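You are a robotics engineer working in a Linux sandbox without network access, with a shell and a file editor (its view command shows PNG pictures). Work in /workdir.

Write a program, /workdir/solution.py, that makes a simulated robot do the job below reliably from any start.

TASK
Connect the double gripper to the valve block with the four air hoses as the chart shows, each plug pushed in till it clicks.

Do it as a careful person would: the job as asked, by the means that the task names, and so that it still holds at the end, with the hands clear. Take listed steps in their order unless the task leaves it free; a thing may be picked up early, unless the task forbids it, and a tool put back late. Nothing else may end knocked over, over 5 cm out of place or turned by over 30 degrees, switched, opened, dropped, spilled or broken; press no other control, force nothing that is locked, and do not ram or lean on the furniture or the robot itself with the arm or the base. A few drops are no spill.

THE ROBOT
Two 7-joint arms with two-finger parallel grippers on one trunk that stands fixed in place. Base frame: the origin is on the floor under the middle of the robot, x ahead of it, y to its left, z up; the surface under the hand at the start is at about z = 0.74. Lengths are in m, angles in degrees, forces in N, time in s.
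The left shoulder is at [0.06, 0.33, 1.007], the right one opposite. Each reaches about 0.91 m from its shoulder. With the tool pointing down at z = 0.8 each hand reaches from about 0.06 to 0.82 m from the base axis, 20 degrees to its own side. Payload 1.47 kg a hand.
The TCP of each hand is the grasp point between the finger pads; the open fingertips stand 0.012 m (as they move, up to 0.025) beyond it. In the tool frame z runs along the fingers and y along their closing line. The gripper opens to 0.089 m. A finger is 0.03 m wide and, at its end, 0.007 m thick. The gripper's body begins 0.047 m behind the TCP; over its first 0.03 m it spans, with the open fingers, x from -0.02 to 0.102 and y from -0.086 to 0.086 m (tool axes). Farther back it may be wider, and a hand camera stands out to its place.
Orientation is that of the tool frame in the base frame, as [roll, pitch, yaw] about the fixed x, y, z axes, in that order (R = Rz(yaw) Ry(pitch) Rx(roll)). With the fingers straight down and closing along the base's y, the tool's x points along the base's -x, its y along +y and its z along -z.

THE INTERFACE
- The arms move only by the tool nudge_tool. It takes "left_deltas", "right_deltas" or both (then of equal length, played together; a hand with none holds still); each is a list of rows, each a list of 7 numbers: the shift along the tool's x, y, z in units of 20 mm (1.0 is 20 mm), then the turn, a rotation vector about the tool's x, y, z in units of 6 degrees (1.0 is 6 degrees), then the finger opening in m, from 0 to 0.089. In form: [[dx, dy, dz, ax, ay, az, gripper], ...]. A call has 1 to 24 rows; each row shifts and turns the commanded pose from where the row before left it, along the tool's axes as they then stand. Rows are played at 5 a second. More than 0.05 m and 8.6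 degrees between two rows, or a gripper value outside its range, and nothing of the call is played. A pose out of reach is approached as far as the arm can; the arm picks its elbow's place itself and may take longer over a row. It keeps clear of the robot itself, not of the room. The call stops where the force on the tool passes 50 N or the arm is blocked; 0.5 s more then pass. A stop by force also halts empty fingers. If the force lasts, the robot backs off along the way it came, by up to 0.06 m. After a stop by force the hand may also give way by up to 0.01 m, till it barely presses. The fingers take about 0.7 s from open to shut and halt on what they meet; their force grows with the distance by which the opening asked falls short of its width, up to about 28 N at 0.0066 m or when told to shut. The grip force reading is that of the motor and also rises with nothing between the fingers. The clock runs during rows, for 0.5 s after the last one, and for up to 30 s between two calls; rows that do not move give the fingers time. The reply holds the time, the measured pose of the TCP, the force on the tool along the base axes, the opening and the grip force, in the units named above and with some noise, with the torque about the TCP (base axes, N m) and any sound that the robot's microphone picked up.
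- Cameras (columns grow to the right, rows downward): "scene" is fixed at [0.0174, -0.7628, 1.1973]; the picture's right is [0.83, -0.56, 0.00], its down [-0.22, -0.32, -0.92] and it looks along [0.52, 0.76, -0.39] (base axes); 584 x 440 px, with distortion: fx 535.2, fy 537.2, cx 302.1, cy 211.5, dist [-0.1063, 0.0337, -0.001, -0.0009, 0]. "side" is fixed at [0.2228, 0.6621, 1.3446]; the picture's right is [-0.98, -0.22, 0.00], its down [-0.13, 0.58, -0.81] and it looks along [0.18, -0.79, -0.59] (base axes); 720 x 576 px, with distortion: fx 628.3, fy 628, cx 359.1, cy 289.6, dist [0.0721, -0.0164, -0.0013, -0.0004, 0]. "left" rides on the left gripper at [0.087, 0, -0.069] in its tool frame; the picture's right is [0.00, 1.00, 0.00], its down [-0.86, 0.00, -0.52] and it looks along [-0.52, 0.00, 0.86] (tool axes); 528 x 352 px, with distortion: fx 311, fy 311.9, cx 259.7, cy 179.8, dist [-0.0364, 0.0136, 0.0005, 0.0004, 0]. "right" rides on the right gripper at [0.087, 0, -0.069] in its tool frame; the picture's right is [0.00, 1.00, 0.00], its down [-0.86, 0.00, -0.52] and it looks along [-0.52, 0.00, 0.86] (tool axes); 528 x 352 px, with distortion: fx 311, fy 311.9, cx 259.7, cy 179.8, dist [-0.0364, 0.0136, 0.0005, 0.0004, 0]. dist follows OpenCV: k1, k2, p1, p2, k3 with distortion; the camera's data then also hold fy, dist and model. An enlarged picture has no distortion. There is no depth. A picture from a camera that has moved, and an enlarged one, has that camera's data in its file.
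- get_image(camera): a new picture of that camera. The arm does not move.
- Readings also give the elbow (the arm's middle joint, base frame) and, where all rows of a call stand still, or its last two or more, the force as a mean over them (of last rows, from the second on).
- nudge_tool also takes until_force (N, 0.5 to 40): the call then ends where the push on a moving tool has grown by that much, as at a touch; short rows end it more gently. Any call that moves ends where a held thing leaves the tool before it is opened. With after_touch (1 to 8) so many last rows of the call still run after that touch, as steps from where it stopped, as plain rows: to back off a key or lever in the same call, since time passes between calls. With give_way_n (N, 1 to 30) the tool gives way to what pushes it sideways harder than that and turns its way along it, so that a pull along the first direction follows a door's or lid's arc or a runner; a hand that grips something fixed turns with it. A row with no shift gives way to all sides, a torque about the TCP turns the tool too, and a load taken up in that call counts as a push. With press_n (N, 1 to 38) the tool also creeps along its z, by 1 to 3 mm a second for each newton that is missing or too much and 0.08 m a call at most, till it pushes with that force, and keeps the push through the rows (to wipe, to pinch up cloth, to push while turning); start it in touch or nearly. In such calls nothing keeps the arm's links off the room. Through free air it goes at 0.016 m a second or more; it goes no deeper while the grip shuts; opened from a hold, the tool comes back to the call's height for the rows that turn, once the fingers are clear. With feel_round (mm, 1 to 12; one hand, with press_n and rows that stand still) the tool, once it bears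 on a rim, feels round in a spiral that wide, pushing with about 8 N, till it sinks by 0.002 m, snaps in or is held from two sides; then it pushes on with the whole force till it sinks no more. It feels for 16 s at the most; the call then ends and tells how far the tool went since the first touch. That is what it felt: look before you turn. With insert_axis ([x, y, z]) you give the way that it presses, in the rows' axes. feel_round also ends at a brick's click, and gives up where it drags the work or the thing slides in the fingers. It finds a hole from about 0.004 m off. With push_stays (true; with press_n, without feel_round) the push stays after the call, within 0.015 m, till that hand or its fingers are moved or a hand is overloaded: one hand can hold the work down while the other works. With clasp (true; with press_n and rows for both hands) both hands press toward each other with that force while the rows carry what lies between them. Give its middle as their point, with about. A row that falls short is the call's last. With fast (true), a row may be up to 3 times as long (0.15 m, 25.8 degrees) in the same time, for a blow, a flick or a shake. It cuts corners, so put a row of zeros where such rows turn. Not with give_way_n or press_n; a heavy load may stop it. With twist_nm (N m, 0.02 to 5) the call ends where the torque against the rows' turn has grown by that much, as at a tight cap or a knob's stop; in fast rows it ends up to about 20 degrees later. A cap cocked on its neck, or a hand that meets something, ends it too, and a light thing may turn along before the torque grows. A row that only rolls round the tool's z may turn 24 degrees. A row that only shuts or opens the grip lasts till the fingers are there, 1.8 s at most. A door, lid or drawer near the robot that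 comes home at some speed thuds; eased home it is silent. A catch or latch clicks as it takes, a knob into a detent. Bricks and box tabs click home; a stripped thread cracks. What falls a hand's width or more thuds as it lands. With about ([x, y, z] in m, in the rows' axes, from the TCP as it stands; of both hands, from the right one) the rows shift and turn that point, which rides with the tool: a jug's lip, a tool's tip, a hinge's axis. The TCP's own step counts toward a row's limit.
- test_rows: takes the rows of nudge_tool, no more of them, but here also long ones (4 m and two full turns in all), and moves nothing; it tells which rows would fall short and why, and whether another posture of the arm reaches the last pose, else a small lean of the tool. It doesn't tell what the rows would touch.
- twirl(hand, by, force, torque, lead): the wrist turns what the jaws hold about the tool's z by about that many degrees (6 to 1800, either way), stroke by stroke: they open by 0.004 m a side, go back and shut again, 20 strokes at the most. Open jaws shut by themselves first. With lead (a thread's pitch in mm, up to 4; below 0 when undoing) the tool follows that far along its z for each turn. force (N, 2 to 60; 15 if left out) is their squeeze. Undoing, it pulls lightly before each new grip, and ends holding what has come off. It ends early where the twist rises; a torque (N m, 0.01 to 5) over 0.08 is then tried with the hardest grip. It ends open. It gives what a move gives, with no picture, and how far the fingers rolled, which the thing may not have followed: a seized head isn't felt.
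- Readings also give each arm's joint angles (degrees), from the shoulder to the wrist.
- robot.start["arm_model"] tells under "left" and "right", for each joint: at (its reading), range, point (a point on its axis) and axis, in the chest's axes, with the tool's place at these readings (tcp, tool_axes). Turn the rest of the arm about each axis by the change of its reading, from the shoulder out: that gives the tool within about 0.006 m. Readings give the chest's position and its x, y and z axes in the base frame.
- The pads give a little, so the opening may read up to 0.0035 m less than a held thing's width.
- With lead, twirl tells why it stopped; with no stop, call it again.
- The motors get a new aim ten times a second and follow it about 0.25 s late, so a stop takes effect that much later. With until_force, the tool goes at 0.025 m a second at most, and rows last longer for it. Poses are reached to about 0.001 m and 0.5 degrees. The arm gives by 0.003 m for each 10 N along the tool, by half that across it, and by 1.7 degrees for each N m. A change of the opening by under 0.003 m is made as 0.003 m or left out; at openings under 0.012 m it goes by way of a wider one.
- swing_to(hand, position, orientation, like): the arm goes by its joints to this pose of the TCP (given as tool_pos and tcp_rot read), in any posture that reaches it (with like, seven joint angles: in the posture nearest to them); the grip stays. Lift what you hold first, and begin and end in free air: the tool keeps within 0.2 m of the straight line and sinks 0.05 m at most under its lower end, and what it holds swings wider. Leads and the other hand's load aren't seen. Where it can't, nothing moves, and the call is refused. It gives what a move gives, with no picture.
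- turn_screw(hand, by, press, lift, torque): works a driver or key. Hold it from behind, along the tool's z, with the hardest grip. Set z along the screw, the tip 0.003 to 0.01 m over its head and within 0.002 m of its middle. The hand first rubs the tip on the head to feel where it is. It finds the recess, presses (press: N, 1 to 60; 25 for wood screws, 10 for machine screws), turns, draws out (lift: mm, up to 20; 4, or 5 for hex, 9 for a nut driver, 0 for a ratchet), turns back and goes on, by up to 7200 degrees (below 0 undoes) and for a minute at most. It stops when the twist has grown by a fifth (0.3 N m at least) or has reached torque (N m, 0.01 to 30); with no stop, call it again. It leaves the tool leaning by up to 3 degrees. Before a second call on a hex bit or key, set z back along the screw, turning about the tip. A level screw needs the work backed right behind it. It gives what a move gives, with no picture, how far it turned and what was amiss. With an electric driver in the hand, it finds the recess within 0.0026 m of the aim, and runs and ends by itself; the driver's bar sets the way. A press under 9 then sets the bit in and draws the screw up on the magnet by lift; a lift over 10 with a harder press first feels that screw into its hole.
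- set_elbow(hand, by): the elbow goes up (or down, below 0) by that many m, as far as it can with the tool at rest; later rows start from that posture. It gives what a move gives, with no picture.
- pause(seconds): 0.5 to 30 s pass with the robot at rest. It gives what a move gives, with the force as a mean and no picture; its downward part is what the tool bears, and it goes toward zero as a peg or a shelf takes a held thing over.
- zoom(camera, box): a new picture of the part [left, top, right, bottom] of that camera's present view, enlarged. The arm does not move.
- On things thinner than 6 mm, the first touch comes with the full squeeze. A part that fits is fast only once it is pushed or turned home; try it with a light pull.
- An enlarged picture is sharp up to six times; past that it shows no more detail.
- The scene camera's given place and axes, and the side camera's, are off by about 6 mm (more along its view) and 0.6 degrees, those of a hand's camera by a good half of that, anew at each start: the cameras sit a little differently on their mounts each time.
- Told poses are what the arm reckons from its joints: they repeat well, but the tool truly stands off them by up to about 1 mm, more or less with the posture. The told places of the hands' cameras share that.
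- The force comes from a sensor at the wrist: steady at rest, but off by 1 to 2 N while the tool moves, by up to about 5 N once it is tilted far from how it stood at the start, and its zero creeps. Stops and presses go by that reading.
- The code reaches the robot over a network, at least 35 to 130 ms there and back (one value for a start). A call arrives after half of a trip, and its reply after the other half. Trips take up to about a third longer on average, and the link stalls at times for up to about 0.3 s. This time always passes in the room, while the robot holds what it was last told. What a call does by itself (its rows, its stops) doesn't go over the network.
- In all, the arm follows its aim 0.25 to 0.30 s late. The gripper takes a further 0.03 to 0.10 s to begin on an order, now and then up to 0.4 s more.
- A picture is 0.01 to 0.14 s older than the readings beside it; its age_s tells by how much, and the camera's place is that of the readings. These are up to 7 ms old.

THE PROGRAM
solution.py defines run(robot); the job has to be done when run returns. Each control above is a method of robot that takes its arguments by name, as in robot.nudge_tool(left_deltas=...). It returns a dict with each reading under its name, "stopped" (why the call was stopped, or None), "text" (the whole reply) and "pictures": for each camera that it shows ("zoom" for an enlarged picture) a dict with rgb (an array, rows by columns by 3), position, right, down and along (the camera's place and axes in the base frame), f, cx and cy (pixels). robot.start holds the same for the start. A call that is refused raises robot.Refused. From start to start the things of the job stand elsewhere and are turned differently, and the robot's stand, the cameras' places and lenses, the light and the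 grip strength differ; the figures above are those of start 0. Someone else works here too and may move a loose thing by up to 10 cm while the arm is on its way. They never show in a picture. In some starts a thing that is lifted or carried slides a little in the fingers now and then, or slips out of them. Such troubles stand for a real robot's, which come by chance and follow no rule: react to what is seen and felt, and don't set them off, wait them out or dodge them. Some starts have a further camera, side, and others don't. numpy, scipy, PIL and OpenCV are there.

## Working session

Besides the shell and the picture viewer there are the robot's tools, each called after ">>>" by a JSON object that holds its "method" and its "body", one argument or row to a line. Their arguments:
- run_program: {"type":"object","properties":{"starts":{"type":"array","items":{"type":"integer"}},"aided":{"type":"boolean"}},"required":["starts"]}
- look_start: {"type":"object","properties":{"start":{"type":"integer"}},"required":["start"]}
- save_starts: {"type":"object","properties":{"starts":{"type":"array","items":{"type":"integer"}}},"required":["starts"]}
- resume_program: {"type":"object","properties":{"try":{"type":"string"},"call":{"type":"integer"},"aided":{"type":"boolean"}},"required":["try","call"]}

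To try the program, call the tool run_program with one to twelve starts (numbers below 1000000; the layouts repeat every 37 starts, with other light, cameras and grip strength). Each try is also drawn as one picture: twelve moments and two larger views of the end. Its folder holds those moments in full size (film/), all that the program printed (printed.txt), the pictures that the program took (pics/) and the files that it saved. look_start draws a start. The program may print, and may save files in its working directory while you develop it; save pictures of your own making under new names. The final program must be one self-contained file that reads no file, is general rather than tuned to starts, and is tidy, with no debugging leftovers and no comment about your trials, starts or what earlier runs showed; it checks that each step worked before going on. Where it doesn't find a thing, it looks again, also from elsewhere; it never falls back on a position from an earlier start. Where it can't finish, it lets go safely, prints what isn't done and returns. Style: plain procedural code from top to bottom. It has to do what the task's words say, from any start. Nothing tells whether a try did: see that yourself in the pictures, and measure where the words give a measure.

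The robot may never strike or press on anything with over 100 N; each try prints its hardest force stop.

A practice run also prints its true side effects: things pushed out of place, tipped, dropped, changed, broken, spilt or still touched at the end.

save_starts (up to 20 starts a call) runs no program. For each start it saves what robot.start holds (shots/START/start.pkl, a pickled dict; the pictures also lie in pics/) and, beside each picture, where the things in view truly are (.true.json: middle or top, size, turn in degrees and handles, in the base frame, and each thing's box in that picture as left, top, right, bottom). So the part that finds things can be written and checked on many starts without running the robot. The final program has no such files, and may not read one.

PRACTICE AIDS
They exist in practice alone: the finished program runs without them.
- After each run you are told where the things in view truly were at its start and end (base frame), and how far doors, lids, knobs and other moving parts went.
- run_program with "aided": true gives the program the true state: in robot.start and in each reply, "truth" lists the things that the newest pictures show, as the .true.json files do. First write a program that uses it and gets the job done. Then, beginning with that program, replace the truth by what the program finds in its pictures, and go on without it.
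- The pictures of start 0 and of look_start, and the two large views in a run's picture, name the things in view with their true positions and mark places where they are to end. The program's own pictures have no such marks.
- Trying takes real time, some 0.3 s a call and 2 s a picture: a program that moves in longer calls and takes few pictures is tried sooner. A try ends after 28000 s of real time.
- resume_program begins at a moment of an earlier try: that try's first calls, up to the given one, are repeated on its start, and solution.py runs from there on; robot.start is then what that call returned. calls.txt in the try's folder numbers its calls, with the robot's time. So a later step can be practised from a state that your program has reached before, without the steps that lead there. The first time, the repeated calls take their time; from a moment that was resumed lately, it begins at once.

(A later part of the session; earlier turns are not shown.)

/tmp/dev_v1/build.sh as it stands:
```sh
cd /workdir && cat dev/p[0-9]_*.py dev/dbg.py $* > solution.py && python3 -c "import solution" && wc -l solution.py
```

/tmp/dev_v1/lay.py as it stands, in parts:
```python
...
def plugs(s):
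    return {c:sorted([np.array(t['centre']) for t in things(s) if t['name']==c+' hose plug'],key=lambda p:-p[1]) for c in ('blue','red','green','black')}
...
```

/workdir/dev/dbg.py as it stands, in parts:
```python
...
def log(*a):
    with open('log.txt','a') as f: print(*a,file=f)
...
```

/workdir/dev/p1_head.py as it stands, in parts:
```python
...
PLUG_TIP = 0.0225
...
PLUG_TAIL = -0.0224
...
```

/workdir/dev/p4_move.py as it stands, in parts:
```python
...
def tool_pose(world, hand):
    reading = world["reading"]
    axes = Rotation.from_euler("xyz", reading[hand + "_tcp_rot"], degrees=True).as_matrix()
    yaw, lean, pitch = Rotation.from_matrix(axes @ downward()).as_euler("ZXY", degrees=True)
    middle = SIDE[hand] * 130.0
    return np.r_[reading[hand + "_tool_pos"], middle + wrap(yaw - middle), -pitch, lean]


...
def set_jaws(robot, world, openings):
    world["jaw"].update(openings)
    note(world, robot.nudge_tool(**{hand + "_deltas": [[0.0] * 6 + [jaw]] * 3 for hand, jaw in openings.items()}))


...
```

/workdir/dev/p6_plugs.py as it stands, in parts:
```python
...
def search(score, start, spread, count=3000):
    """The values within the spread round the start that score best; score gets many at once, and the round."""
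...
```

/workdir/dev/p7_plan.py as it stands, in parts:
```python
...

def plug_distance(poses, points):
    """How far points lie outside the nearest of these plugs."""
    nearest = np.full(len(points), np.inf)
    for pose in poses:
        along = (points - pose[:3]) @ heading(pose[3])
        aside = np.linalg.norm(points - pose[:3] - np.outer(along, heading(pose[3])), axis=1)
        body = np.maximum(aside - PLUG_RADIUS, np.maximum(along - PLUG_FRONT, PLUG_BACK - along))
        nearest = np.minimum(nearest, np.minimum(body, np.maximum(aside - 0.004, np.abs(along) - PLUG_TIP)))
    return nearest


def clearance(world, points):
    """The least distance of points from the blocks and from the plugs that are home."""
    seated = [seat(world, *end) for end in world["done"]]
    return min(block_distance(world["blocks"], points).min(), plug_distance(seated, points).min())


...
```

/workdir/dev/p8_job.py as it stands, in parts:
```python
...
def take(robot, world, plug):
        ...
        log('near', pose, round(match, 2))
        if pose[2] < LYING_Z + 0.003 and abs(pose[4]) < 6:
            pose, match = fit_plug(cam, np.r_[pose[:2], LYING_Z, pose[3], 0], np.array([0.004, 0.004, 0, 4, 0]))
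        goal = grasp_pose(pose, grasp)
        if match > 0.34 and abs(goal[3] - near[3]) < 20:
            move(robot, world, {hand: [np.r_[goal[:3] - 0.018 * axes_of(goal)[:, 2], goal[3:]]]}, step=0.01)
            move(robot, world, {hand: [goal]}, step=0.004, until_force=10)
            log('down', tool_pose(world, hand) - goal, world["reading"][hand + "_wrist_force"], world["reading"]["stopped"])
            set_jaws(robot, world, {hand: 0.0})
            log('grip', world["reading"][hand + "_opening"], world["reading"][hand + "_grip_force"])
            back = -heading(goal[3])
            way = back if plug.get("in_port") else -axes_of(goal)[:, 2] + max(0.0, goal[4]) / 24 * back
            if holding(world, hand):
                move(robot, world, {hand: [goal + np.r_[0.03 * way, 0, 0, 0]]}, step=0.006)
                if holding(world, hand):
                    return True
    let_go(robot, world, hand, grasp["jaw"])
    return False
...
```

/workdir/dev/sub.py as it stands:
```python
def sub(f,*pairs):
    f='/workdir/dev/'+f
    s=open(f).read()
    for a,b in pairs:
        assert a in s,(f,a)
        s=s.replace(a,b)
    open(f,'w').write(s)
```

>>> {"method": "resume_program", "body": {
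  "try": "014_start16",
  "call": 390,
  "aided": true
}}

```text
start 16: the program ran to its end; ended at 1233 s after 316 calls; force stops 0; side effects: none; picture: runs/016_start16/film.png
truly, at the start (base frame, m): blue air hose middle [0.486, -0.126, 0.743]; blue hose plug middle [0.505, 0.12, 0.748], turned -169.0 degrees; blue hose plug middle [0.456, -0.374, 0.748], turned 175.0 degrees; red air hose middle [0.291, -0.041, 0.743]; red hose plug middle [0.304, 0.209, 0.748], turned 177.0 degrees; red hose plug middle [0.278, -0.292, 0.748], turned 177.0 degrees; green air hose middle [0.516, 0.011, 0.743]; green hose plug middle [0.525, 0.258, 0.748], turned 178.0 degrees; green hose plug middle [0.432, -0.213, 0.748], turned 137.0 degrees; black air hose middle [0.501, 0.062, 0.745]; black hose plug middle [0.46, 0.309, 0.748], turned -174.0 degrees; black hose plug middle [0.509, -0.183, 0.748], turned 166.0 degrees; hose chart middle [0.785, -0.05, 0.873], turned -91.0 degrees
truly, at the end (base frame, m): blue air hose middle [0.441, -0.054, 0.757]; blue hose plug middle [0.531, 0.12, 0.785], turned -88.0 degrees; blue hose plug middle [0.531, -0.18, 0.785], turned -90.0 degrees; red air hose middle [0.407, -0.005, 0.759]; red hose plug middle [0.531, 0.08, 0.785], turned 90.0 degrees; red hose plug middle [0.531, -0.1, 0.785], turned -90.0 degrees; green air hose middle [0.438, -0.08, 0.762]; green hose plug middle [0.531, 0.04, 0.785], turned 90.0 degrees; green hose plug middle [0.531, -0.22, 0.785], turned -89.0 degrees; black air hose middle [0.442, -0.01, 0.767]; black hose plug middle [0.531, 0.0, 0.785], turned 90.0 degrees; black hose plug middle [0.53, -0.14, 0.785], turned -90.0 degrees; hose chart middle [0.785, -0.05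, 0.873], turned -91.0 degrees; blue spacer middle [0.51, 0.485, 0.749], turned -90.0 degrees
truly, parts that move: brown sample box lid flap turns from 90 (shut) to 0 (open) degrees: 0 at the start, 0 to 0 on the way, 0 at the end; brown sample box right lid wing turns from 90 (shut) to 0 (open) degrees: 0 at the start, 0 to 0 on the way, 0 at the end
8
```

```bash
cd /workdir; grep -vE "^(lined|inspect.*True)" runs/016_start16/log.txt | cut -c1-175 | head -120
```

```text
plugs [('blue', 'r', 18, -150, 2, 0.77, None), ('black', 'l', 74, 55, 13, 0.77, 0.3)]
== take 709.8 black left False None
hover [0.89] [ 0.4633  0.0051  0.7476 26.9484  0.    ] 0.37 {'hand': 'left', 'behind': 0.011, 'tilt': 0.0, 'lean': 0.0, 'jaw': 0.026, 'floor': 0.0062, 'cost': 0.6667}
near [  0.4621   0.0045   0.7504  20.884  -20.0218] 0.51
down [ 0.0003  0.0002  0.0001  0.1156 -0.1     0.2   ] [-0.1, 1.0, -0.2] None
grip 0.016 27.6
carry True None 0.0156 [-0.1, 0.9, -0.3] [] [ -18.   41.   67.  108.  -43.   61. -113.]
held [ -0.6315   0.9933  -1.3471   0.4275 -19.5896] 0.51
gap 3.0 tilt 23.1 [-31.5626   1.1066  28.2947]
pushed [ 2.9563 -0.2348  3.5506 -0.1405 -6.1744  2.392 ] ['snap'] [-0.8, 0.7, -0.4] ['uch: [0.0158, 0.0, 0.0036]'] it sank and bears again, or is held from two 
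plugs [('blue', 'r', 18, -151, 1, 0.76, 4.9)]
== take 752.8 blue right False None
hover [0.9] [ 0.5173 -0.2041  0.7476 -7.0219  0.    ] 0.38 {'hand': 'right', 'behind': 0.019, 'tilt': 12.0, 'lean': 0.0, 'jaw': 0.026, 'floor': 0.0005, 'cost': 4.5}
near [  0.5164  -0.2023   0.7505   2.9745 -14.1969] 0.5
!move stopped in row 4 (right hand): the force on the tool changed by as much as was asked; the commanded pose now lies on the row's line, as far along as the tool got {'right
down [-0.0044 -0.0092  0.0181 -1.6537  0.4031 -1.2697] [-7.1, -9.7, 10.5] stopped in row 4 (right hand): the force on the tool changed by as much as was asked; the commanded p
grip 0.0 22.6
!move None {'right': array([ 0.005 , -0.0017, -0.0061,  0.513 , -0.4062,  0.8745])} []
== take 787.6 green right False True
near [ 0.5304 -0.2214  0.7838  1.2599  5.1551] 0.54
down [-0.0001  0.      0.0002 -0.1599 -0.1     0.    ] [0.1, 0.0, 0.0] None
grip 0.0152 27.9
carry True None 0.0152 [-0.1, 0.1, -0.4] ['snap', 'pop'] [ -67.   52.   91.  128.  -57.   68. -125.]
held [ 1.4733 -0.7255 -1.1706  0.7228  2.3517] 0.65
gap 4.3 tilt 1.1 [-34.9492  -0.4438  19.6515]
pushed [ 2.9313  0.7656  0.6809 -0.1695 -4.4487 -0.8985] ['snap'] [-0.7, 0.4, -0.9] [': [0.0118, 0.0004, 0.0012]']  it sank and bears again, or is held from two
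plugs [('blue', 'r', 15, -158, 8, 0.73, None)]
plugs []
plugs [('blue', 'r', 14, -155, -18, 0.54, 4.0)]
== take 863.1 blue right False None
hover [0.9] [ 0.5193 -0.2054  0.7476  2.8478  0.    ] 0.34 {'hand': 'right', 'behind': 0.019, 'tilt': 24.0, 'lean': 0.0, 'jaw': 0.021, 'floor': 0.0005, 'cost': 4.8}
near [ 0.5245 -0.2068  0.7464 -5.4364 -7.8057] 0.47
!move stopped in row 4 (right hand): the force on the tool changed by as much as was asked; the commanded pose now lies on the row's line, as far along as the tool got {'right
down [-0.0126  0.0025  0.0194 -0.367   0.0008 -0.4568] [-9.3, -2.8, 11.9] stopped in row 4 (right hand): the force on the tool changed by as much as was asked; the commanded p
grip 0.0 20.2
!move None {'right': array([ 0.0083,  0.0004, -0.0049,  1.1773, -0.7055,  1.2754])} []
== take 900.2 green right False True
near [ 0.5292 -0.2205  0.7846  0.7322  5.3124] 0.5
down [ 0.0005  0.0002  0.0001 -0.0315 -0.1    -0.4   ] [0.1, -0.2, -0.1] None
grip 0.0156 27.7
carry True None 0.0156 [0.1, -0.2, -0.3] ['snap', 'pop'] [ -67.   50.   91.  128.  -56.   67. -126.]
held [ 0.8727 -0.678  -1.4052  0.6284  2.4554] 0.61
gap 4.4 tilt 1.0 [-34.3483  -0.4315  19.8428]
pushed [ 2.4996  1.0765  0.9147  0.0305 -4.345  -0.8985] ['snap'] [0.1, -0.1, -1.1] [': [0.0116, 0.0006, 0.0013]']  it sank and bears again, or is held from two
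plugs [('blue', 'r', 18, -152, 1, 0.87, 4.8)]
== take 934.9 blue right False None
hover [0.96] [ 0.5181 -0.2031  0.7476 -3.727   0.    ] 0.42 {'hand': 'right', 'behind': 0.019, 'tilt': 24.0, 'lean': 0.0, 'jaw': 0.021, 'floor': 0.0005, 'cost': 4.7544}
near [  0.5169  -0.203    0.7493   0.6493 -11.7907] 0.53
!move stopped in row 6 (right hand): the force on the tool changed by as much as was asked; the commanded pose now lies on the row's line, as far along as the tool got {'right
down [-0.0006  0.0009  0.0043 -0.0139  0.3005 -0.3646] [-1.7, 0.5, 3.5] stopped in row 6 (right hand): the force on the tool changed by as much as was asked; the commanded pos
grip 0.0029 25.8
plugs [('blue', 'r', 26, -155, 2, 0.79, 4.0)]
== take 979.3 blue right False None
hover [1.0] [ 0.5133 -0.2068  0.7476  3.3621  0.    ] 0.51 {'hand': 'right', 'behind': 0.011, 'tilt': 24.0, 'lean': 0.0, 'jaw': 0.026, 'floor': 0.0005, 'cost': 3.5}
near [ 0.515  -0.2066  0.7466  2.982  -1.1192] 0.6
!move stopped in row 5 (right hand): the force on the tool changed by as much as was asked; the commanded pose now lies on the row's line, as far along as the tool got {'right
down [-0.0046 -0.0121  0.0099 -1.6897  0.1003 -0.2739] [-4.1, -9.2, 5.2] stopped in row 5 (right hand): the force on the tool changed by as much as was asked; the commanded po
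grip 0.0279 20.7
inspect blue right by colour 14 short 11.1 match 0.26 shown 0.25 False
plugs [('blue', 'r', 21, -139, 13, 0.91, 2.3)]
== take 1022.4 blue right False None
hover [1.0] [ 0.5156 -0.1921  0.7476 13.0119  0.    ] 0.48 {'hand': 'right', 'behind': 0.011, 'tilt': 24.0, 'lean': 0.0, 'jaw': 0.026, 'floor': 0.0005, 'cost': 2.0}
near [ 0.5155 -0.1919  0.7479 13.0315 -4.4125] 0.56
!move stopped in row 4 (right hand): the force on the tool changed by as much as was asked; the commanded pose now lies on the row's line, as far along as the tool got {'right
down [-0.0088 -0.      0.0166 -0.1655  0.0016 -0.6395] [-7.6, -2.2, 7.6] stopped in row 4 (right hand): the force on the tool changed by as much as was asked; the commanded po
grip 0.0 23.1
inspect green right by colour 0 short 1.5 match 0.49 shown 1.00 False
== take 1057.9 green right False True
near [ 0.53   -0.2217  0.7851  1.3545  1.5945] 0.54
down [-0.0002  0.     -0.0003 -0.0542 -0.2    -0.1   ] [0.1, -0.5, 0.0] None
grip 0.0152 27.7
carry True None 0.0152 [0.1, -0.3, -0.2] ['snap', 'pop'] [ -68.   49.   91.  129.  -56.   66. -126.]
held [ 2.0732 -1.0384 -1.6867  0.3067  0.6213] 0.62
gap 5.6 tilt 2.9 [-35.5726  -0.9242  20.8374]
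pushed [ 3.1705  0.2878  0.8034 -0.0993 -4.6788 -0.6997] ['snap'] [-1.1, -0.6, -0.6] [': [0.0114, 0.0003, 0.0013]']  it sank and bears again, or is held from two
plugs [('blue', 'r', 17, -170, -2, 0.79, 2.9)]
== take 1092.0 blue right False None
hover [0.72] [ 0.5154 -0.2236  0.7476 -1.7246  0.    ] 0.37 {'hand': 'right', 'behind': 0.011, 'tilt': 12.0, 'lean': 0.0, 'jaw': 0.026, 'floor': 0.0005, 'cost': 1.6654}
near [  0.5155  -0.2202   0.75    -7.5793 -10.3609] 0.46
down [-0.     -0.     -0.0003  0.2003  0.1     0.0978] [0.0, -0.1, -0.1] None
grip 0.0152 27.8
!move stopped in row 6 (right hand): the held thing left the tool; the commanded pose is now the measured one {'right': array([-0.0046, -0.0124, -0.0134, -1.0946, -1.7002, -0.
carry False stopped in row 6 (right hand): the held thing left the tool; the commanded pose is now the measured one 0.0152 [0.6, -4.8, -7.4] ['snap'] [ -60.   51.   88.  127. 
lay [   0.4333   -0.2398    0.767  -105.1952    0.        0.    ]
carry True None 0.0152 [-0.6, -0.2, -0.6] ['snap', 'pop'] [-87.  30. 102. 142. -38.  52. -32.]
!move stopped in row 5 (right hand): the force on the tool changed by as much as was asked; the commanded pose now lies on the row's line, as far along as the tool got {'right
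plugs [('blue', 'r', 84, -205, -55, 0.95, 0.2), ('green', 'r', 167, -247, -128, 0.81, 0.0)]
== take 1144.4 blue right False None
hover [0.95] [  0.4556  -0.2564   0.7476 -46.3141   0.    ] 0.37 {'hand': 'right', 'behind': 0.011, 'tilt': 0.0, 'lean': 0.0, 'jaw': 0.026, 'floor': 0.002, 'cost': 0.3333}
near [  0.455   -0.2556   0.7495 -47.276  -14.2961] 0.48
down [-0.0005 -0.0002 -0.0004  0.176   0.     -0.1   ] [0.0, -0.3, 0.0] None
grip 0.0163 28.0
carry True None 0.0163 [0.0, -0.4, -0.3] ['snap', 'pop'] [ -58.   31.   82.  128.  -39.   54. -132.]
held [ -0.2073  -0.7807  -0.526    0.3208 -12.721 ] 0.52
gap 3.5 tilt 16.2 [-32.7428  -0.6681  24.8794]
pushed [ 1.9696  0.6478  1.6855  0.0158 -4.1208 -0.2933] ['snap'] [-1.2, -0.5, -0.5] ['uch: [0.0108, 0.0, 0.0021]']  it sank and bears again, or is held from two
plugs [('green', 'r', 167, -247, -130, 0.68, 0.0)]
== take 1186.1 green right False None
hover [1.0] [   0.3721   -0.2975    0.7476 -130.5775    0.    ] 0.61 {'hand': 'right', 'behind': 0.011, 'tilt': 0.0, 'lean': 0.0, 'jaw': 0.026, 'floor': 0.002, 'cost': 0.0}
near [   0.3715   -0.2979    0.747  -129.9129    1.1032] 0.67
down [-0.0002  0.0006 -0.0007  0.161  -0.      0.    ] [0.0, -0.3, 0.0] None
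grip 0.0152 27.7
carry True None 0.0152 [-0.1, -0.4, -0.3] ['snap'] [ -67.   34.   86.  130.  -42.   55. -135.]
held [ 0.8634 -1.0113  0.0393  0.1441  0.7028] 0.65
gap 3.9 tilt 2.8 [-34.3546  -0.9614  19.0894]
pushed [ 2.0417  0.3477  1.4379 -0.1045 -4.3973 -0.5998] ['snap'] [0.2, 0.0, -1.5] [': [0.0148, 0.0005, 0.0023]']  it sank and bears again, or is held from two
```

View /workdir/runs/016_start16/film.png

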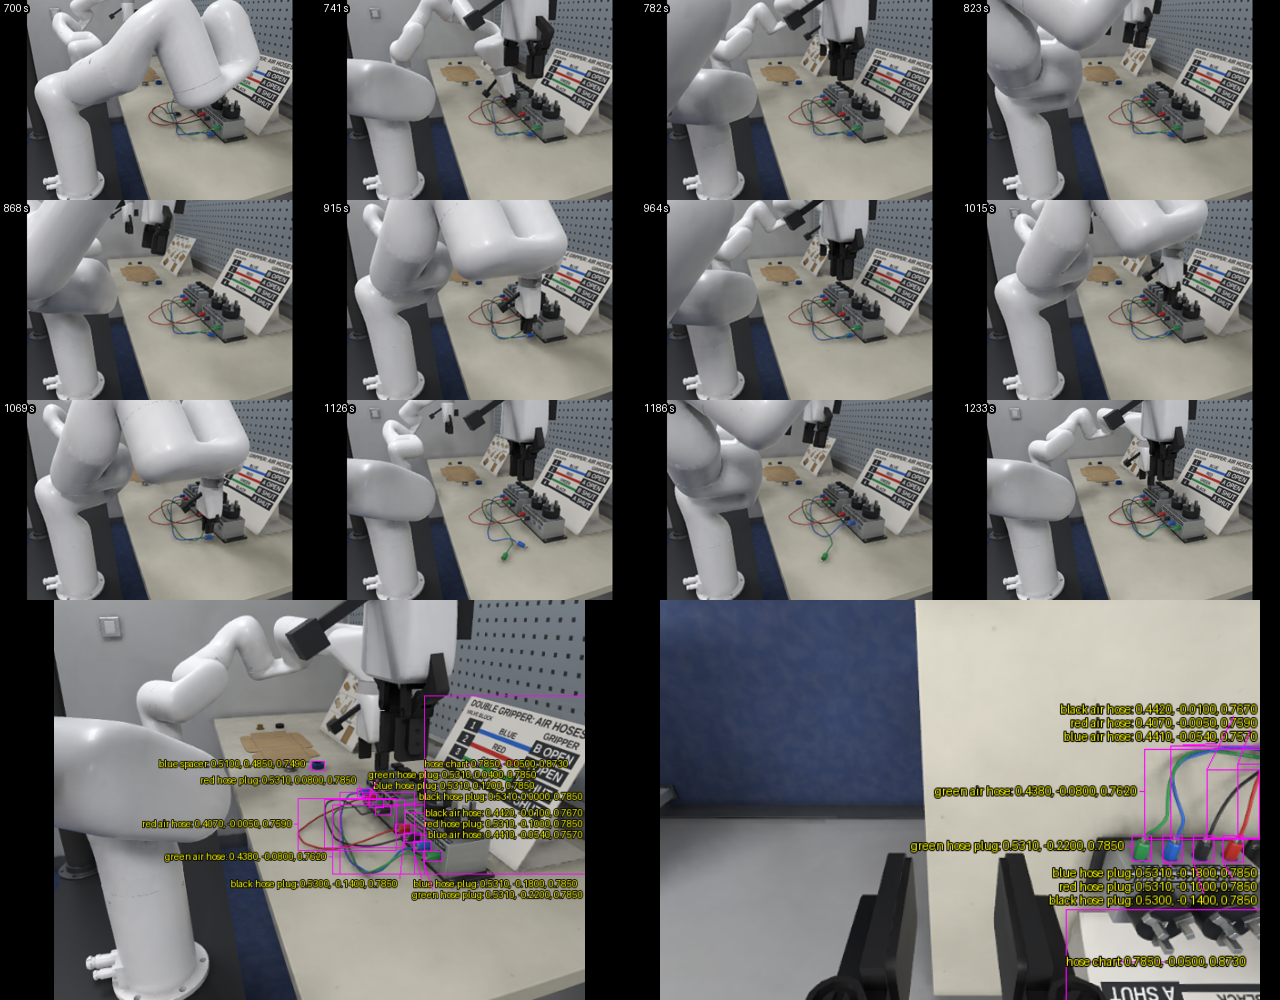

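```bash
cd /workdir; python3 - <<'E'
exec(open('dev/sub.py').read())
sub('p7_plan.py',
('''def plug_distance(poses, points):
    """How far points lie outside the nearest of these plugs."""''','''def plug_distance(poses, points, stub=0.0):
    """How far points lie outside the nearest of these plugs, each with a stub of its hose."""'''),
('''        nearest = np.minimum(nearest, np.minimum(body, np.maximum(aside - 0.004, np.abs(along) - PLUG_TIP)))''',
'''        core = np.maximum(aside - 0.004, np.maximum(along - PLUG_TIP, PLUG_TAIL - stub - along))
        nearest = np.minimum(nearest, np.minimum(body, core))'''),
('plug_distance(seated, points).min()','plug_distance(seated, points, 0.035).min()'))
sub('p8_job.py',
('''            set_jaws(robot, world, {hand: 0.0})
''','''            if np.linalg.norm(tool_pose(world, hand)[:3] - goal[:3]) < 0.008:
                set_jaws(robot, world, {hand: 0.0})
'''))
E
cat > dev/sum.py <<'E'
import sys,glob,re
for d in [x for a in sys.argv[1:] for x in sorted(glob.glob(f'/workdir/runs/{a}*'))]:
    L=open(d+'/log.txt').read().splitlines();o=[];last=''
    for l in L:
        w=l.split()
        if l.startswith('== take'): o.append(' '+w[3][:3]+w[4][0].upper()+('(pull)' if w[5]=='True' else '')+('(port)' if w[6]=='True' else '')+':');last=w[2]
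        elif l.startswith('hover'):
            m=re.search(r"\] ([\d.]+) (None|\{.*)",l);g=eval(m.group(2))
            if l.startswith('hover []'): o.append('unseen,')
            if not g: o.append('nograsp,')
            else: o.append(''.join(k[0]+'%g,'%v for k,v in g.items() if k in('tilt','lean') and v)+('b%g,'%(g['behind']*1000) if g['behind']!=0.011 else '')+('sh,' if g['floor']>0.005 else ''))
        elif l.startswith('grip') and not 0.0125<float(w[1])<0.0172: o.append('grip%.0f,'%(float(w[1])*1000))
        elif l.startswith('pushed'): o.append('OK' if 'snap' in l else 'nosnap,')
        elif l.startswith('lay'): o.append('lay')
        elif l.startswith('!') and 'as much as was asked' not in l: o.append('!'+('left-tool' if 'left the tool' in l else l[1:40])+',')
        elif l.startswith('held'):
            v=[float(x) for x in re.search(r'\[(.*)\]',l).group(1).split()]
            if abs(v[0])>4.5 or abs(v[2])>4.5 or abs(v[4])>7: o.append('held(%.0f,%.0f,%.0f),'%(v[0],v[2],v[4]))
    print(d.split('/')[-1],''.join(o),'|',last,open(d+'/printed.txt').read().strip()[-90:])
E
sh dev/build.sh; python3 dev/sum.py 016
```

```text
1026 solution.py
016_start16  blaL:sh,held(-1,-1,-20),OK bluR:t12,b19,grip0,!move None {'right': array([ 0.005 , -0., greR(port):OK bluR:t24,b19,grip0,!move None {'right': array([ 0.0083,  0., greR(port):OK bluR:t24,b19,grip3, bluR:t24,grip28, bluR:t24,grip0, greR(port):OK bluR:t12,!left-tool,lay bluR:held(-0,-1,-13),OK greR:OK | 1186.1 8
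```

>>> {"method": "run_program", "body": {
  "starts": [8,10,12,24,27,28,33,14],
  "aided": true
}}

```text
start 8: the program ran to its end; ended at 416 s after 241 calls; force stops 0; side effects: none; picture: runs/017_start8/film.png
truly, at the start (base frame, m): blue air hose middle [0.425, -0.172, 0.743]; blue hose plug middle [0.405, 0.078, 0.748], turned -175.0 degrees; blue hose plug middle [0.445, -0.422, 0.748], turned -175.0 degrees; red air hose middle [0.387, 0.006, 0.743]; red hose plug middle [0.39, 0.257, 0.748], turned 179.0 degrees; red hose plug middle [0.385, -0.245, 0.748], turned 180.0 degrees; green air hose middle [0.5, 0.011, 0.743]; green hose plug middle [0.493, 0.261, 0.748], turned -178.0 degrees; green hose plug middle [0.508, -0.24, 0.748], turned -178.0 degrees; black air hose middle [0.462, -0.057, 0.743]; black hose plug middle [0.416, 0.19, 0.748], turned -170.0 degrees; black hose plug middle [0.507, -0.303, 0.748], turned -169.0 degrees; hose chart middle [0.795, -0.028, 0.873], turned -91.0 degrees
truly, at the end (base frame, m): blue air hose middle [0.423, -0.085, 0.76]; blue hose plug middle [0.531, 0.07, 0.785], turned 90.0 degrees; blue hose plug middle [0.531, -0.23, 0.785], turned -90.0 degrees; red air hose middle [0.405, -0.06, 0.762]; red hose plug middle [0.531, 0.03, 0.785], turned 90.0 degrees; red hose plug middle [0.531, -0.15, 0.785], turned -90.0 degrees; green air hose middle [0.427, -0.121, 0.756]; green hose plug middle [0.531, -0.01, 0.785], turned 90.0 degrees; green hose plug middle [0.531, -0.27, 0.785], turned -90.0 degrees; black air hose middle [0.42, -0.092, 0.765]; black hose plug middle [0.531, -0.05, 0.785], turned 90.0 degrees; black hose plug middle [0.531, -0.19, 0.785], turned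 -90.0 degrees; steel pulley middle [0.42, 0.435, 0.749], turned -90.0 degrees; brown sample box lid flap middle [0.44, 0.525, 0.741], turned to 0.0 degrees (shut 90.0, open 0.0); blue spacer middle [0.51, 0.435, 0.749], turned -90.0 degrees; brown sample box lid middle [0.44, 0.615, 0.741], turned to 0.0 degrees (shut 90.0, open 0.0)
truly, parts that move: brown sample box lid turns from 90 (shut) to 0 (open) degrees: 0 at the start, 0 to 0 on the way, 0 at the end; brown sample box left lid wing turns from 90 (shut) to 0 (open) degrees: 0 at the start, 0 to 0 on the way, 0 at the end; brown sample box lid flap turns from 90 (shut) to 0 (open) degrees: 0 at the start, 0 to 0 on the way, 0 at the end
All four hoses are connected.

start 10: the program ran to its end; ended at 417 s after 241 calls; force stops 0; side effects: none; picture: runs/017_start10/film.png
truly, at the start (base frame, m): blue air hose middle [0.518, -0.179, 0.743]; blue hose plug middle [0.552, 0.07, 0.748], turned 172.0 degrees; blue hose plug middle [0.485, -0.427, 0.748], turned 172.0 degrees; red air hose middle [0.398, -0.219, 0.743]; red hose plug middle [0.386, 0.031, 0.748], turned -177.0 degrees; red hose plug middle [0.41, -0.47, 0.748], turned -177.0 degrees; green air hose middle [0.471, -0.012, 0.745]; green hose plug middle [0.413, 0.232, 0.748], turned -165.0 degrees; green hose plug middle [0.534, -0.254, 0.748], turned -161.0 degrees; black air hose middle [0.488, -0.007, 0.743]; black hose plug middle [0.478, 0.234, 0.748], turned -157.0 degrees; black hose plug middle [0.482, -0.251, 0.748], turned -165.0 degrees
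truly, at the end (base frame, m): blue air hose middle [0.474, -0.083, 0.761]; blue hose plug middle [0.581, 0.07, 0.785], turned 90.0 degrees; blue hose plug middle [0.581, -0.23, 0.785], turned -90.0 degrees; red air hose middle [0.461, -0.086, 0.761]; red hose plug middle [0.581, 0.03, 0.785], turned 90.0 degrees; red hose plug middle [0.581, -0.15, 0.785], turned -90.0 degrees; green air hose middle [0.469, -0.133, 0.76]; green hose plug middle [0.581, -0.01, 0.785], turned 90.0 degrees; green hose plug middle [0.581, -0.27, 0.785], turned -90.0 degrees; black air hose middle [0.454, -0.112, 0.761]; black hose plug middle [0.581, -0.05, 0.785], turned 90.0 degrees; black hose plug middle [0.581, -0.19, 0.785], turned -90.0 degrees; steel pulley middle [0.47, 0.435, 0.749], turned -90.0 degrees; brown sample box right lid wing middle [0.394, 0.613, 0.741], turned to 0.0 degrees (shut 90.0, open 0.0); brown sample box lid flap middle [0.49, 0.525, 0.741], turned to 0.0 degrees (shut 90.0, open 0.0); blue spacer middle [0.56, 0.435, 0.749], turned -90.0 degrees
truly, parts that move: brown sample box right lid wing turns from 90 (shut) to 0 (open) degrees: 0 at the start, 0 to 0 on the way, 0 at the end; brown sample box lid flap turns from 90 (shut) to 0 (open) degrees: 0 at the start, 0 to 0 on the way, 0 at the end; brown sample box lid turns from 90 (shut) to 0 (open) degrees: 0 at the start, 0 to 0 on the way, 0 at the end
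All four hoses are connected.

start 12: the program ran to its end; ended at 448 s after 268 calls; force stops 0; side effects: none; picture: runs/017_start12/film.png
truly, at the start (base frame, m): blue air hose middle [0.532, -0.114, 0.743]; blue hose plug middle [0.532, 0.137, 0.748], turned -179.0 degrees; blue hose plug middle [0.531, -0.365, 0.748], turned 180.0 degrees; red air hose middle [0.382, 0.069, 0.743]; red hose plug middle [0.395, 0.319, 0.748], turned 177.0 degrees; red hose plug middle [0.368, -0.182, 0.748], turned 177.0 degrees; green air hose middle [0.511, 0.088, 0.743]; green hose plug middle [0.524, 0.339, 0.748], turned 177.0 degrees; green hose plug middle [0.5, -0.162, 0.748], turned 176.0 degrees; black air hose middle [0.487, -0.034, 0.744]; black hose plug middle [0.559, 0.203, 0.748], turned 168.0 degrees; black hose plug middle [0.457, -0.271, 0.748], turned -163.0 degrees
truly, at the end (base frame, m): blue air hose middle [0.473, 0.02, 0.76]; blue hose plug middle [0.581, 0.17, 0.785], turned 90.0 degrees; blue hose plug middle [0.581, -0.13, 0.785], turned -90.0 degrees; red air hose middle [0.456, 0.037, 0.762]; red hose plug middle [0.581, 0.13, 0.785], turned 90.0 degrees; red hose plug middle [0.581, -0.05, 0.785], turned -90.0 degrees; green air hose middle [0.467, -0.032, 0.759]; green hose plug middle [0.581, 0.09, 0.785], turned 90.0 degrees; green hose plug middle [0.581, -0.17, 0.785], turned -90.0 degrees; black air hose middle [0.455, -0.03, 0.761]; black hose plug middle [0.581, 0.05, 0.785], turned 90.0 degrees; black hose plug middle [0.581, -0.09, 0.785], turned -90.0 degrees; steel pulley middle [0.47, 0.535, 0.749], turned -90.0 degrees; brown sample box lid flap middle [0.49, 0.625, 0.741], turned to 0.0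 degrees (shut 90.0, open 0.0); blue spacer middle [0.56, 0.535, 0.749], turned -90.0 degrees; brown sample box right lid wing middle [0.394, 0.713, 0.741], turned to 0.0 degrees (shut 90.0, open 0.0)
truly, parts that move: brown sample box lid flap turns from 90 (shut) to 0 (open) degrees: 0 at the start, 0 to 0 on the way, 0 at the end; brown sample box right lid wing turns from 90 (shut) to 0 (open) degrees: 0 at the start, 0 to 0 on the way, 0 at the end
All four hoses are connected.

start 24: the program ran to its end; ended at 408 s after 241 calls; force stops 0; side effects: none; picture: runs/017_start24/film.png
truly, at the start (base frame, m): blue air hose middle [0.405, 0.15, 0.744]; blue hose plug middle [0.465, 0.393, 0.748], turned 167.0 degrees; blue hose plug middle [0.35, -0.095, 0.748], turned 168.0 degrees; red air hose middle [0.309, -0.017, 0.743]; red hose plug middle [0.263, 0.229, 0.748], turned -170.0 degrees; red hose plug middle [0.354, -0.264, 0.748], turned -170.0 degrees; green air hose middle [0.434, -0.032, 0.743]; green hose plug middle [0.449, 0.214, 0.748], turned -172.0 degrees; green hose plug middle [0.419, -0.277, 0.748], turned -168.0 degrees; black air hose middle [0.411, 0.092, 0.744]; black hose plug middle [0.367, 0.339, 0.748], turned -170.0 degrees; black hose plug middle [0.461, -0.153, 0.748], turned -172.0 degrees; steel pulley middle [0.37, 0.585, 0.749], turned -90.0 degrees; blue spacer middle [0.46, 0.585, 0.749], turned -90.0 degrees; hose chart middle [0.716, -0.031, 0.873], turned -91.0 degrees
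truly, at the end (base frame, m): blue air hose middle [0.372, 0.067, 0.761]; blue hose plug middle [0.481, 0.22, 0.785], turned 90.0 degrees; blue hose plug middle [0.481, -0.08, 0.785], turned -90.0 degrees; red air hose middle [0.359, 0.073, 0.761]; red hose plug middle [0.481, 0.18, 0.785], turned 90.0 degrees; red hose plug middle [0.481, 0.0, 0.785], turned -90.0 degrees; green air hose middle [0.371, -0.002, 0.758]; green hose plug middle [0.481, 0.14, 0.785], turned 90.0 degrees; green hose plug middle [0.481, -0.12, 0.785], turned -90.0 degrees; black air hose middle [0.366, 0.045, 0.762]; black hose plug middle [0.481, 0.1, 0.785], turned 90.0 degrees; black hose plug middle [0.481, -0.04, 0.785], turned -90.0 degrees; steel pulley middle [0.37, 0.585, 0.749], turned -90.0 degrees; blue spacer middle [0.46, 0.585, 0.749], turned -90.0 degrees; brown sample box lid flap middle [0.39, 0.675, 0.741], turned to 0.0 degrees (shut 90.0, open 0.0)
truly, parts that move: brown sample box lid flap turns from 90 (shut) to 0 (open) degrees: 0 at the start, 0 to 0 on the way, 0 at the end; brown sample box left lid wing turns from 90 (shut) to 0 (open) degrees: 0 at the start, 0 to 0 on the way, 0 at the end; brown sample box lid turns from 90 (shut) to 0 (open) degrees: 0 at the start, 0 to 0 on the way, 0 at the end
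All four hoses are connected.

start 27: the program ran to its end; ended at 391 s after 241 calls; force stops 0; side effects: none; picture: runs/017_start27/film.png
truly, at the start (base frame, m): blue air hose middle [0.33, 0.12, 0.743]; blue hose plug middle [0.296, 0.369, 0.748], turned -172.0 degrees; blue hose plug middle [0.364, -0.128, 0.748], turned -172.0 degrees; red air hose middle [0.288, -0.037, 0.743]; red hose plug middle [0.268, 0.213, 0.748], turned -175.0 degrees; red hose plug middle [0.308, -0.288, 0.748], turned -175.0 degrees; green air hose middle [0.451, 0.103, 0.743]; green hose plug middle [0.442, 0.353, 0.748], turned -178.0 degrees; green hose plug middle [0.459, -0.148, 0.748], turned -178.0 degrees; black air hose middle [0.402, 0.164, 0.743]; black hose plug middle [0.361, 0.411, 0.748], turned -171.0 degrees; black hose plug middle [0.444, -0.084, 0.748], turned -171.0 degrees
truly, at the end (base frame, m): blue air hose middle [0.373, 0.068, 0.762]; blue hose plug middle [0.481, 0.22, 0.785], turned 90.0 degrees; blue hose plug middle [0.481, -0.08, 0.785], turned -90.0 degrees; red air hose middle [0.356, 0.087, 0.761]; red hose plug middle [0.481, 0.18, 0.785], turned 90.0 degrees; red hose plug middle [0.481, 0.0, 0.785], turned -90.0 degrees; green air hose middle [0.367, 0.008, 0.758]; green hose plug middle [0.481, 0.14, 0.785], turned 90.0 degrees; green hose plug middle [0.481, -0.12, 0.785], turned -90.0 degrees; black air hose middle [0.354, 0.031, 0.761]; black hose plug middle [0.481, 0.1, 0.785], turned 90.0 degrees; black hose plug middle [0.481, -0.04, 0.785], turned -90.0 degrees; steel pulley middle [0.37, 0.585, 0.749], turned -90.0 degrees; blue spacer middle [0.46, 0.585, 0.749], turned -90.0 degrees; brown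 sample box lid flap middle [0.39, 0.675, 0.741], turned to 0.0 degrees (shut 90.0, open 0.0)
truly, parts that move: brown sample box lid flap turns from 90 (shut) to 0 (open) degrees: 0 at the start, 0 to 0 on the way, 0 at the end; brown sample box lid turns from 90 (shut) to 0 (open) degrees: 0 at the start, 0 to 0 on the way, 0 at the end
All four hoses are connected.

start 28: the program ran to its end; ended at 460 s after 270 calls; force stops 0; side effects: none; picture: runs/017_start28/film.png
truly, at the start (base frame, m): blue air hose middle [0.511, -0.196, 0.744]; blue hose plug middle [0.54, 0.053, 0.748], turned 176.0 degrees; blue hose plug middle [0.477, -0.445, 0.748], turned 173.0 degrees; red air hose middle [0.356, -0.086, 0.743]; red hose plug middle [0.374, 0.165, 0.748], turned 176.0 degrees; red hose plug middle [0.337, -0.336, 0.748], turned 176.0 degrees; green air hose middle [0.557, 0.006, 0.743]; green hose plug middle [0.602, 0.253, 0.748], turned 169.0 degrees; green hose plug middle [0.519, -0.243, 0.748], turned 172.0 degrees; black air hose middle [0.497, -0.057, 0.743]; black hose plug middle [0.482, 0.192, 0.748], turned -176.0 degrees; black hose plug middle [0.53, -0.302, 0.748], turned 178.0 degrees
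truly, at the end (base frame, m): blue air hose middle [0.473, -0.079, 0.76]; blue hose plug middle [0.581, 0.07, 0.785], turned 90.0 degrees; blue hose plug middle [0.581, -0.23, 0.785], turned -90.0 degrees; red air hose middle [0.456, -0.063, 0.761]; red hose plug middle [0.581, 0.03, 0.785], turned 90.0 degrees; red hose plug middle [0.581, -0.15, 0.785], turned -90.0 degrees; green air hose middle [0.469, -0.128, 0.759]; green hose plug middle [0.581, -0.01, 0.785], turned 90.0 degrees; green hose plug middle [0.581, -0.27, 0.785], turned -90.0 degrees; black air hose middle [0.475, -0.071, 0.762]; black hose plug middle [0.581, -0.05, 0.785], turned 91.0 degrees; black hose plug middle [0.581, -0.19, 0.785], turned -90.0 degrees; steel pulley middle [0.47, 0.435, 0.749], turned -90.0 degrees; brown sample box right lid wing middle [0.394, 0.613, 0.741], turned to 0.0 degrees (shut 90.0, open 0.0); brown sample box lid flap middle [0.49, 0.525, 0.741], turned to 0.0 degrees (shut 90.0, open 0.0); blue spacer middle [0.56, 0.435, 0.749], turned -90.0 degrees
truly, parts that move: brown sample box right lid wing turns from 90 (shut) to 0 (open) degrees: 0 at the start, 0 to 0 on the way, 0 at the end; brown sample box lid flap turns from 90 (shut) to 0 (open) degrees: 0 at the start, 0 to 0 on the way, 0 at the end; brown sample box lid turns from 90 (shut) to 0 (open) degrees: 0 at the start, 0 to 0 on the way, 0 at the end
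All four hoses are connected.

start 33: the program ran to its end; ended at 1022 s after 584 calls; force stops 0; side effects: none; picture: runs/017_start33/film.png
truly, at the start (base frame, m): blue air hose middle [0.397, 0.085, 0.744]; blue hose plug middle [0.347, 0.331, 0.748], turned -171.0 degrees; blue hose plug middle [0.453, -0.159, 0.748], turned -170.0 degrees; red air hose middle [0.249, 0.021, 0.743]; red hose plug middle [0.271, 0.271, 0.748], turned 175.0 degrees; red hose plug middle [0.227, -0.229, 0.748], turned 175.0 degrees; green air hose middle [0.445, 0.016, 0.743]; green hose plug middle [0.5, 0.259, 0.748], turned 166.0 degrees; green hose plug middle [0.393, -0.227, 0.748], turned 179.0 degrees; black air hose middle [0.372, 0.015, 0.744]; black hose plug middle [0.431, 0.258, 0.748], turned 172.0 degrees; black hose plug middle [0.311, -0.228, 0.748], turned 166.0 degrees; hose chart middle [0.748, 0.065, 0.873], turned -85.0 degrees
truly, at the end (base frame, m): blue air hose middle [0.374, 0.02, 0.759]; blue hose plug middle [0.481, 0.17, 0.785], turned 90.0 degrees; blue hose plug middle [0.481, -0.13, 0.785], turned -90.0 degrees; red air hose middle [0.356, 0.036, 0.762]; red hose plug middle [0.481, 0.13, 0.785], turned 90.0 degrees; red hose plug middle [0.481, -0.05, 0.785], turned -90.0 degrees; green air hose middle [0.412, -0.016, 0.759]; green hose plug middle [0.481, 0.09, 0.785], turned 90.0 degrees; green hose plug middle [0.481, -0.17, 0.785], turned -89.0 degrees; black air hose middle [0.355, -0.026, 0.76]; black hose plug middle [0.481, 0.05, 0.785], turned 90.0 degrees; black hose plug middle [0.481, -0.09, 0.785], turned -90.0 degrees; steel pulley middle [0.37, 0.535, 0.749], turned -90.0 degrees; blue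 spacer middle [0.46, 0.535, 0.749], turned -90.0 degrees; brown sample box lid flap middle [0.39, 0.625, 0.741], turned to 0.0 degrees (shut 90.0, open 0.0); brown sample box right lid wing middle [0.294, 0.713, 0.741], turned to 0.0 degrees (shut 90.0, open 0.0)
truly, parts that move: brown sample box lid flap turns from 90 (shut) to 0 (open) degrees: 0 at the start, 0 to 0 on the way, 0 at the end; brown sample box right lid wing turns from 90 (shut) to 0 (open) degrees: 0 at the start, 0 to 0 on the way, 0 at the end
All four hoses are connected.

start 14: the program ran to its end; ended at 438 s after 265 calls; force stops 0; side effects: none; picture: runs/017_start14/film.png
truly, at the start (base frame, m): blue air hose middle [0.456, -0.011, 0.743]; blue hose plug middle [0.436, 0.239, 0.748], turned -175.0 degrees; blue hose plug middle [0.477, -0.261, 0.748], turned -175.0 degrees; red air hose middle [0.311, -0.041, 0.744]; red hose plug middle [0.35, 0.206, 0.748], turned 168.0 degrees; red hose plug middle [0.313, -0.29, 0.748], turned -173.0 degrees; green air hose middle [0.499, -0.141, 0.743]; green hose plug middle [0.49, 0.109, 0.748], turned -178.0 degrees; green hose plug middle [0.508, -0.392, 0.748], turned -178.0 degrees; black air hose middle [0.32, -0.111, 0.743]; black hose plug middle [0.36, 0.136, 0.748], turned 170.0 degrees; black hose plug middle [0.262, -0.354, 0.748], turned 168.0 degrees
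truly, at the end (base frame, m): blue air hose middle [0.423, -0.081, 0.762]; blue hose plug middle [0.531, 0.07, 0.785], turned 90.0 degrees; blue hose plug middle [0.531, -0.23, 0.785], turned -90.0 degrees; red air hose middle [0.406, -0.058, 0.762]; red hose plug middle [0.531, 0.03, 0.785], turned 90.0 degrees; red hose plug middle [0.531, -0.15, 0.785], turned -90.0 degrees; green air hose middle [0.417, -0.14, 0.759]; green hose plug middle [0.531, -0.01, 0.785], turned 90.0 degrees; green hose plug middle [0.531, -0.27, 0.785], turned -90.0 degrees; black air hose middle [0.404, -0.119, 0.76]; black hose plug middle [0.531, -0.05, 0.785], turned 90.0 degrees; black hose plug middle [0.531, -0.19, 0.785], turned -90.0 degrees; steel pulley middle [0.42, 0.435, 0.749], turned -90.0 degrees; brown sample box lid flap middle [0.44, 0.525, 0.741], turned to 0.0 degrees (shut 90.0, open 0.0); brown sample box right lid wing middle [0.344, 0.613, 0.741], turned to 0.0 degrees (shut 90.0, open 0.0); blue spacer middle [0.51, 0.435, 0.749], turned -90.0 degrees
truly, parts that move: brown sample box lid flap turns from 90 (shut) to 0 (open) degrees: 0 at the start, 0 to 0 on the way, 0 at the end; brown sample box right lid wing turns from 90 (shut) to 0 (open) degrees: 0 at the start, 0 to 0 on the way, 0 at the end; brown sample box lid turns from 90 (shut) to 0 (open) degrees: 0 at the start, 0 to 0 on the way, 0 at the end
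All four hoses are connected.
```

```bash
cd /workdir; python3 dev/sum.py 017; cp solution.py /tmp/solution_017.py
```

```text
017_start10  bluL:l-15,OK greR:l8,OK redL:OK bluR:OK blaR:sh,held(2,-5,1),OK greL:OK blaL:OK redR:OK | 366.3 All four hoses are connected.
017_start12  bluL:l-15,OK bluR:OK greR:OK blaL:l-22,b-6,lay blaL:sh,OK greL:OK redR:OK blaR:OK redL:OK | 399.1 All four hoses are connected.
017_start14  bluR:l8,OK greL:l-15,held(4,-7,2),OK redR:OK blaL:OK greR:l8,OK bluL:OK blaR:!move None {'right': array([ 0.0015, -0.,grip26, redL:OK blaR:OK | 389.6 All four hoses are connected.
017_start24  greL:l-15,held(2,-5,2),OK blaR:l22,OK bluR:sh,held(1,-6,0),OK redL:OK bluL:OK redR:OK blaL:OK greR:sh,OK | 358.8 All four hoses are connected.
017_start27  blaR:l15,held(1,-5,1),OK greR:l22,held(2,-7,1),OK bluR:OK greL:OK redL:OK bluL:OK redR:OK blaL:OK | 342.6 All four hoses are connected.
017_start28  blaR:b-6,sh,lay bluL:l-15,OK greR:sh,held(3,-5,1),OK greL:OK blaR:OK bluR:OK redR:OK blaL:OK redL:OK | 406.4 All four hoses are connected.
017_start33  greL:l-8,OK bluR:l15,OK blaL:sh,OK greR:OK redR:!move None {'right': array([-0.0003, -0.,grip26, bluL:OK redL:OK blaR:OK redR:!move None {'right': array([ 0.0002, -0.,!move None {'right': array([-0.0006,  0.,grip26, redR:!move None {'right': array([-0.0005,  0.,!move None {'right': array([-0.0004,  0.,grip26, redR:!move None {'right': array([-0.0003,  0.,!move None {'right': array([-0.0003,  0.,grip26, redL(pull)(port):lay!move None {'left': array([ 0.0005,  0.0,!move None {'left': array([ 0.0003,  0.0, redR:OK redL:!move None {'left': array([0.0008, 0.000, redL:!move None {'left': array([-0.0001, -0.0, redL:!move None {'left': array([0.0004, 0.000, redR(pull)(port):lay redR:OK redL:!move None {'left': array([ 0.0001,  0.0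, redL:OK | 972.2 All four hoses are connected.
017_start8  blaR:l22,held(1,-7,1),OK greR:l22,held(1,-6,1),OK redR:OK bluL:OK greL:OK bluR:OK blaL:OK redL:OK | 366.5 All four hoses are connected.
```

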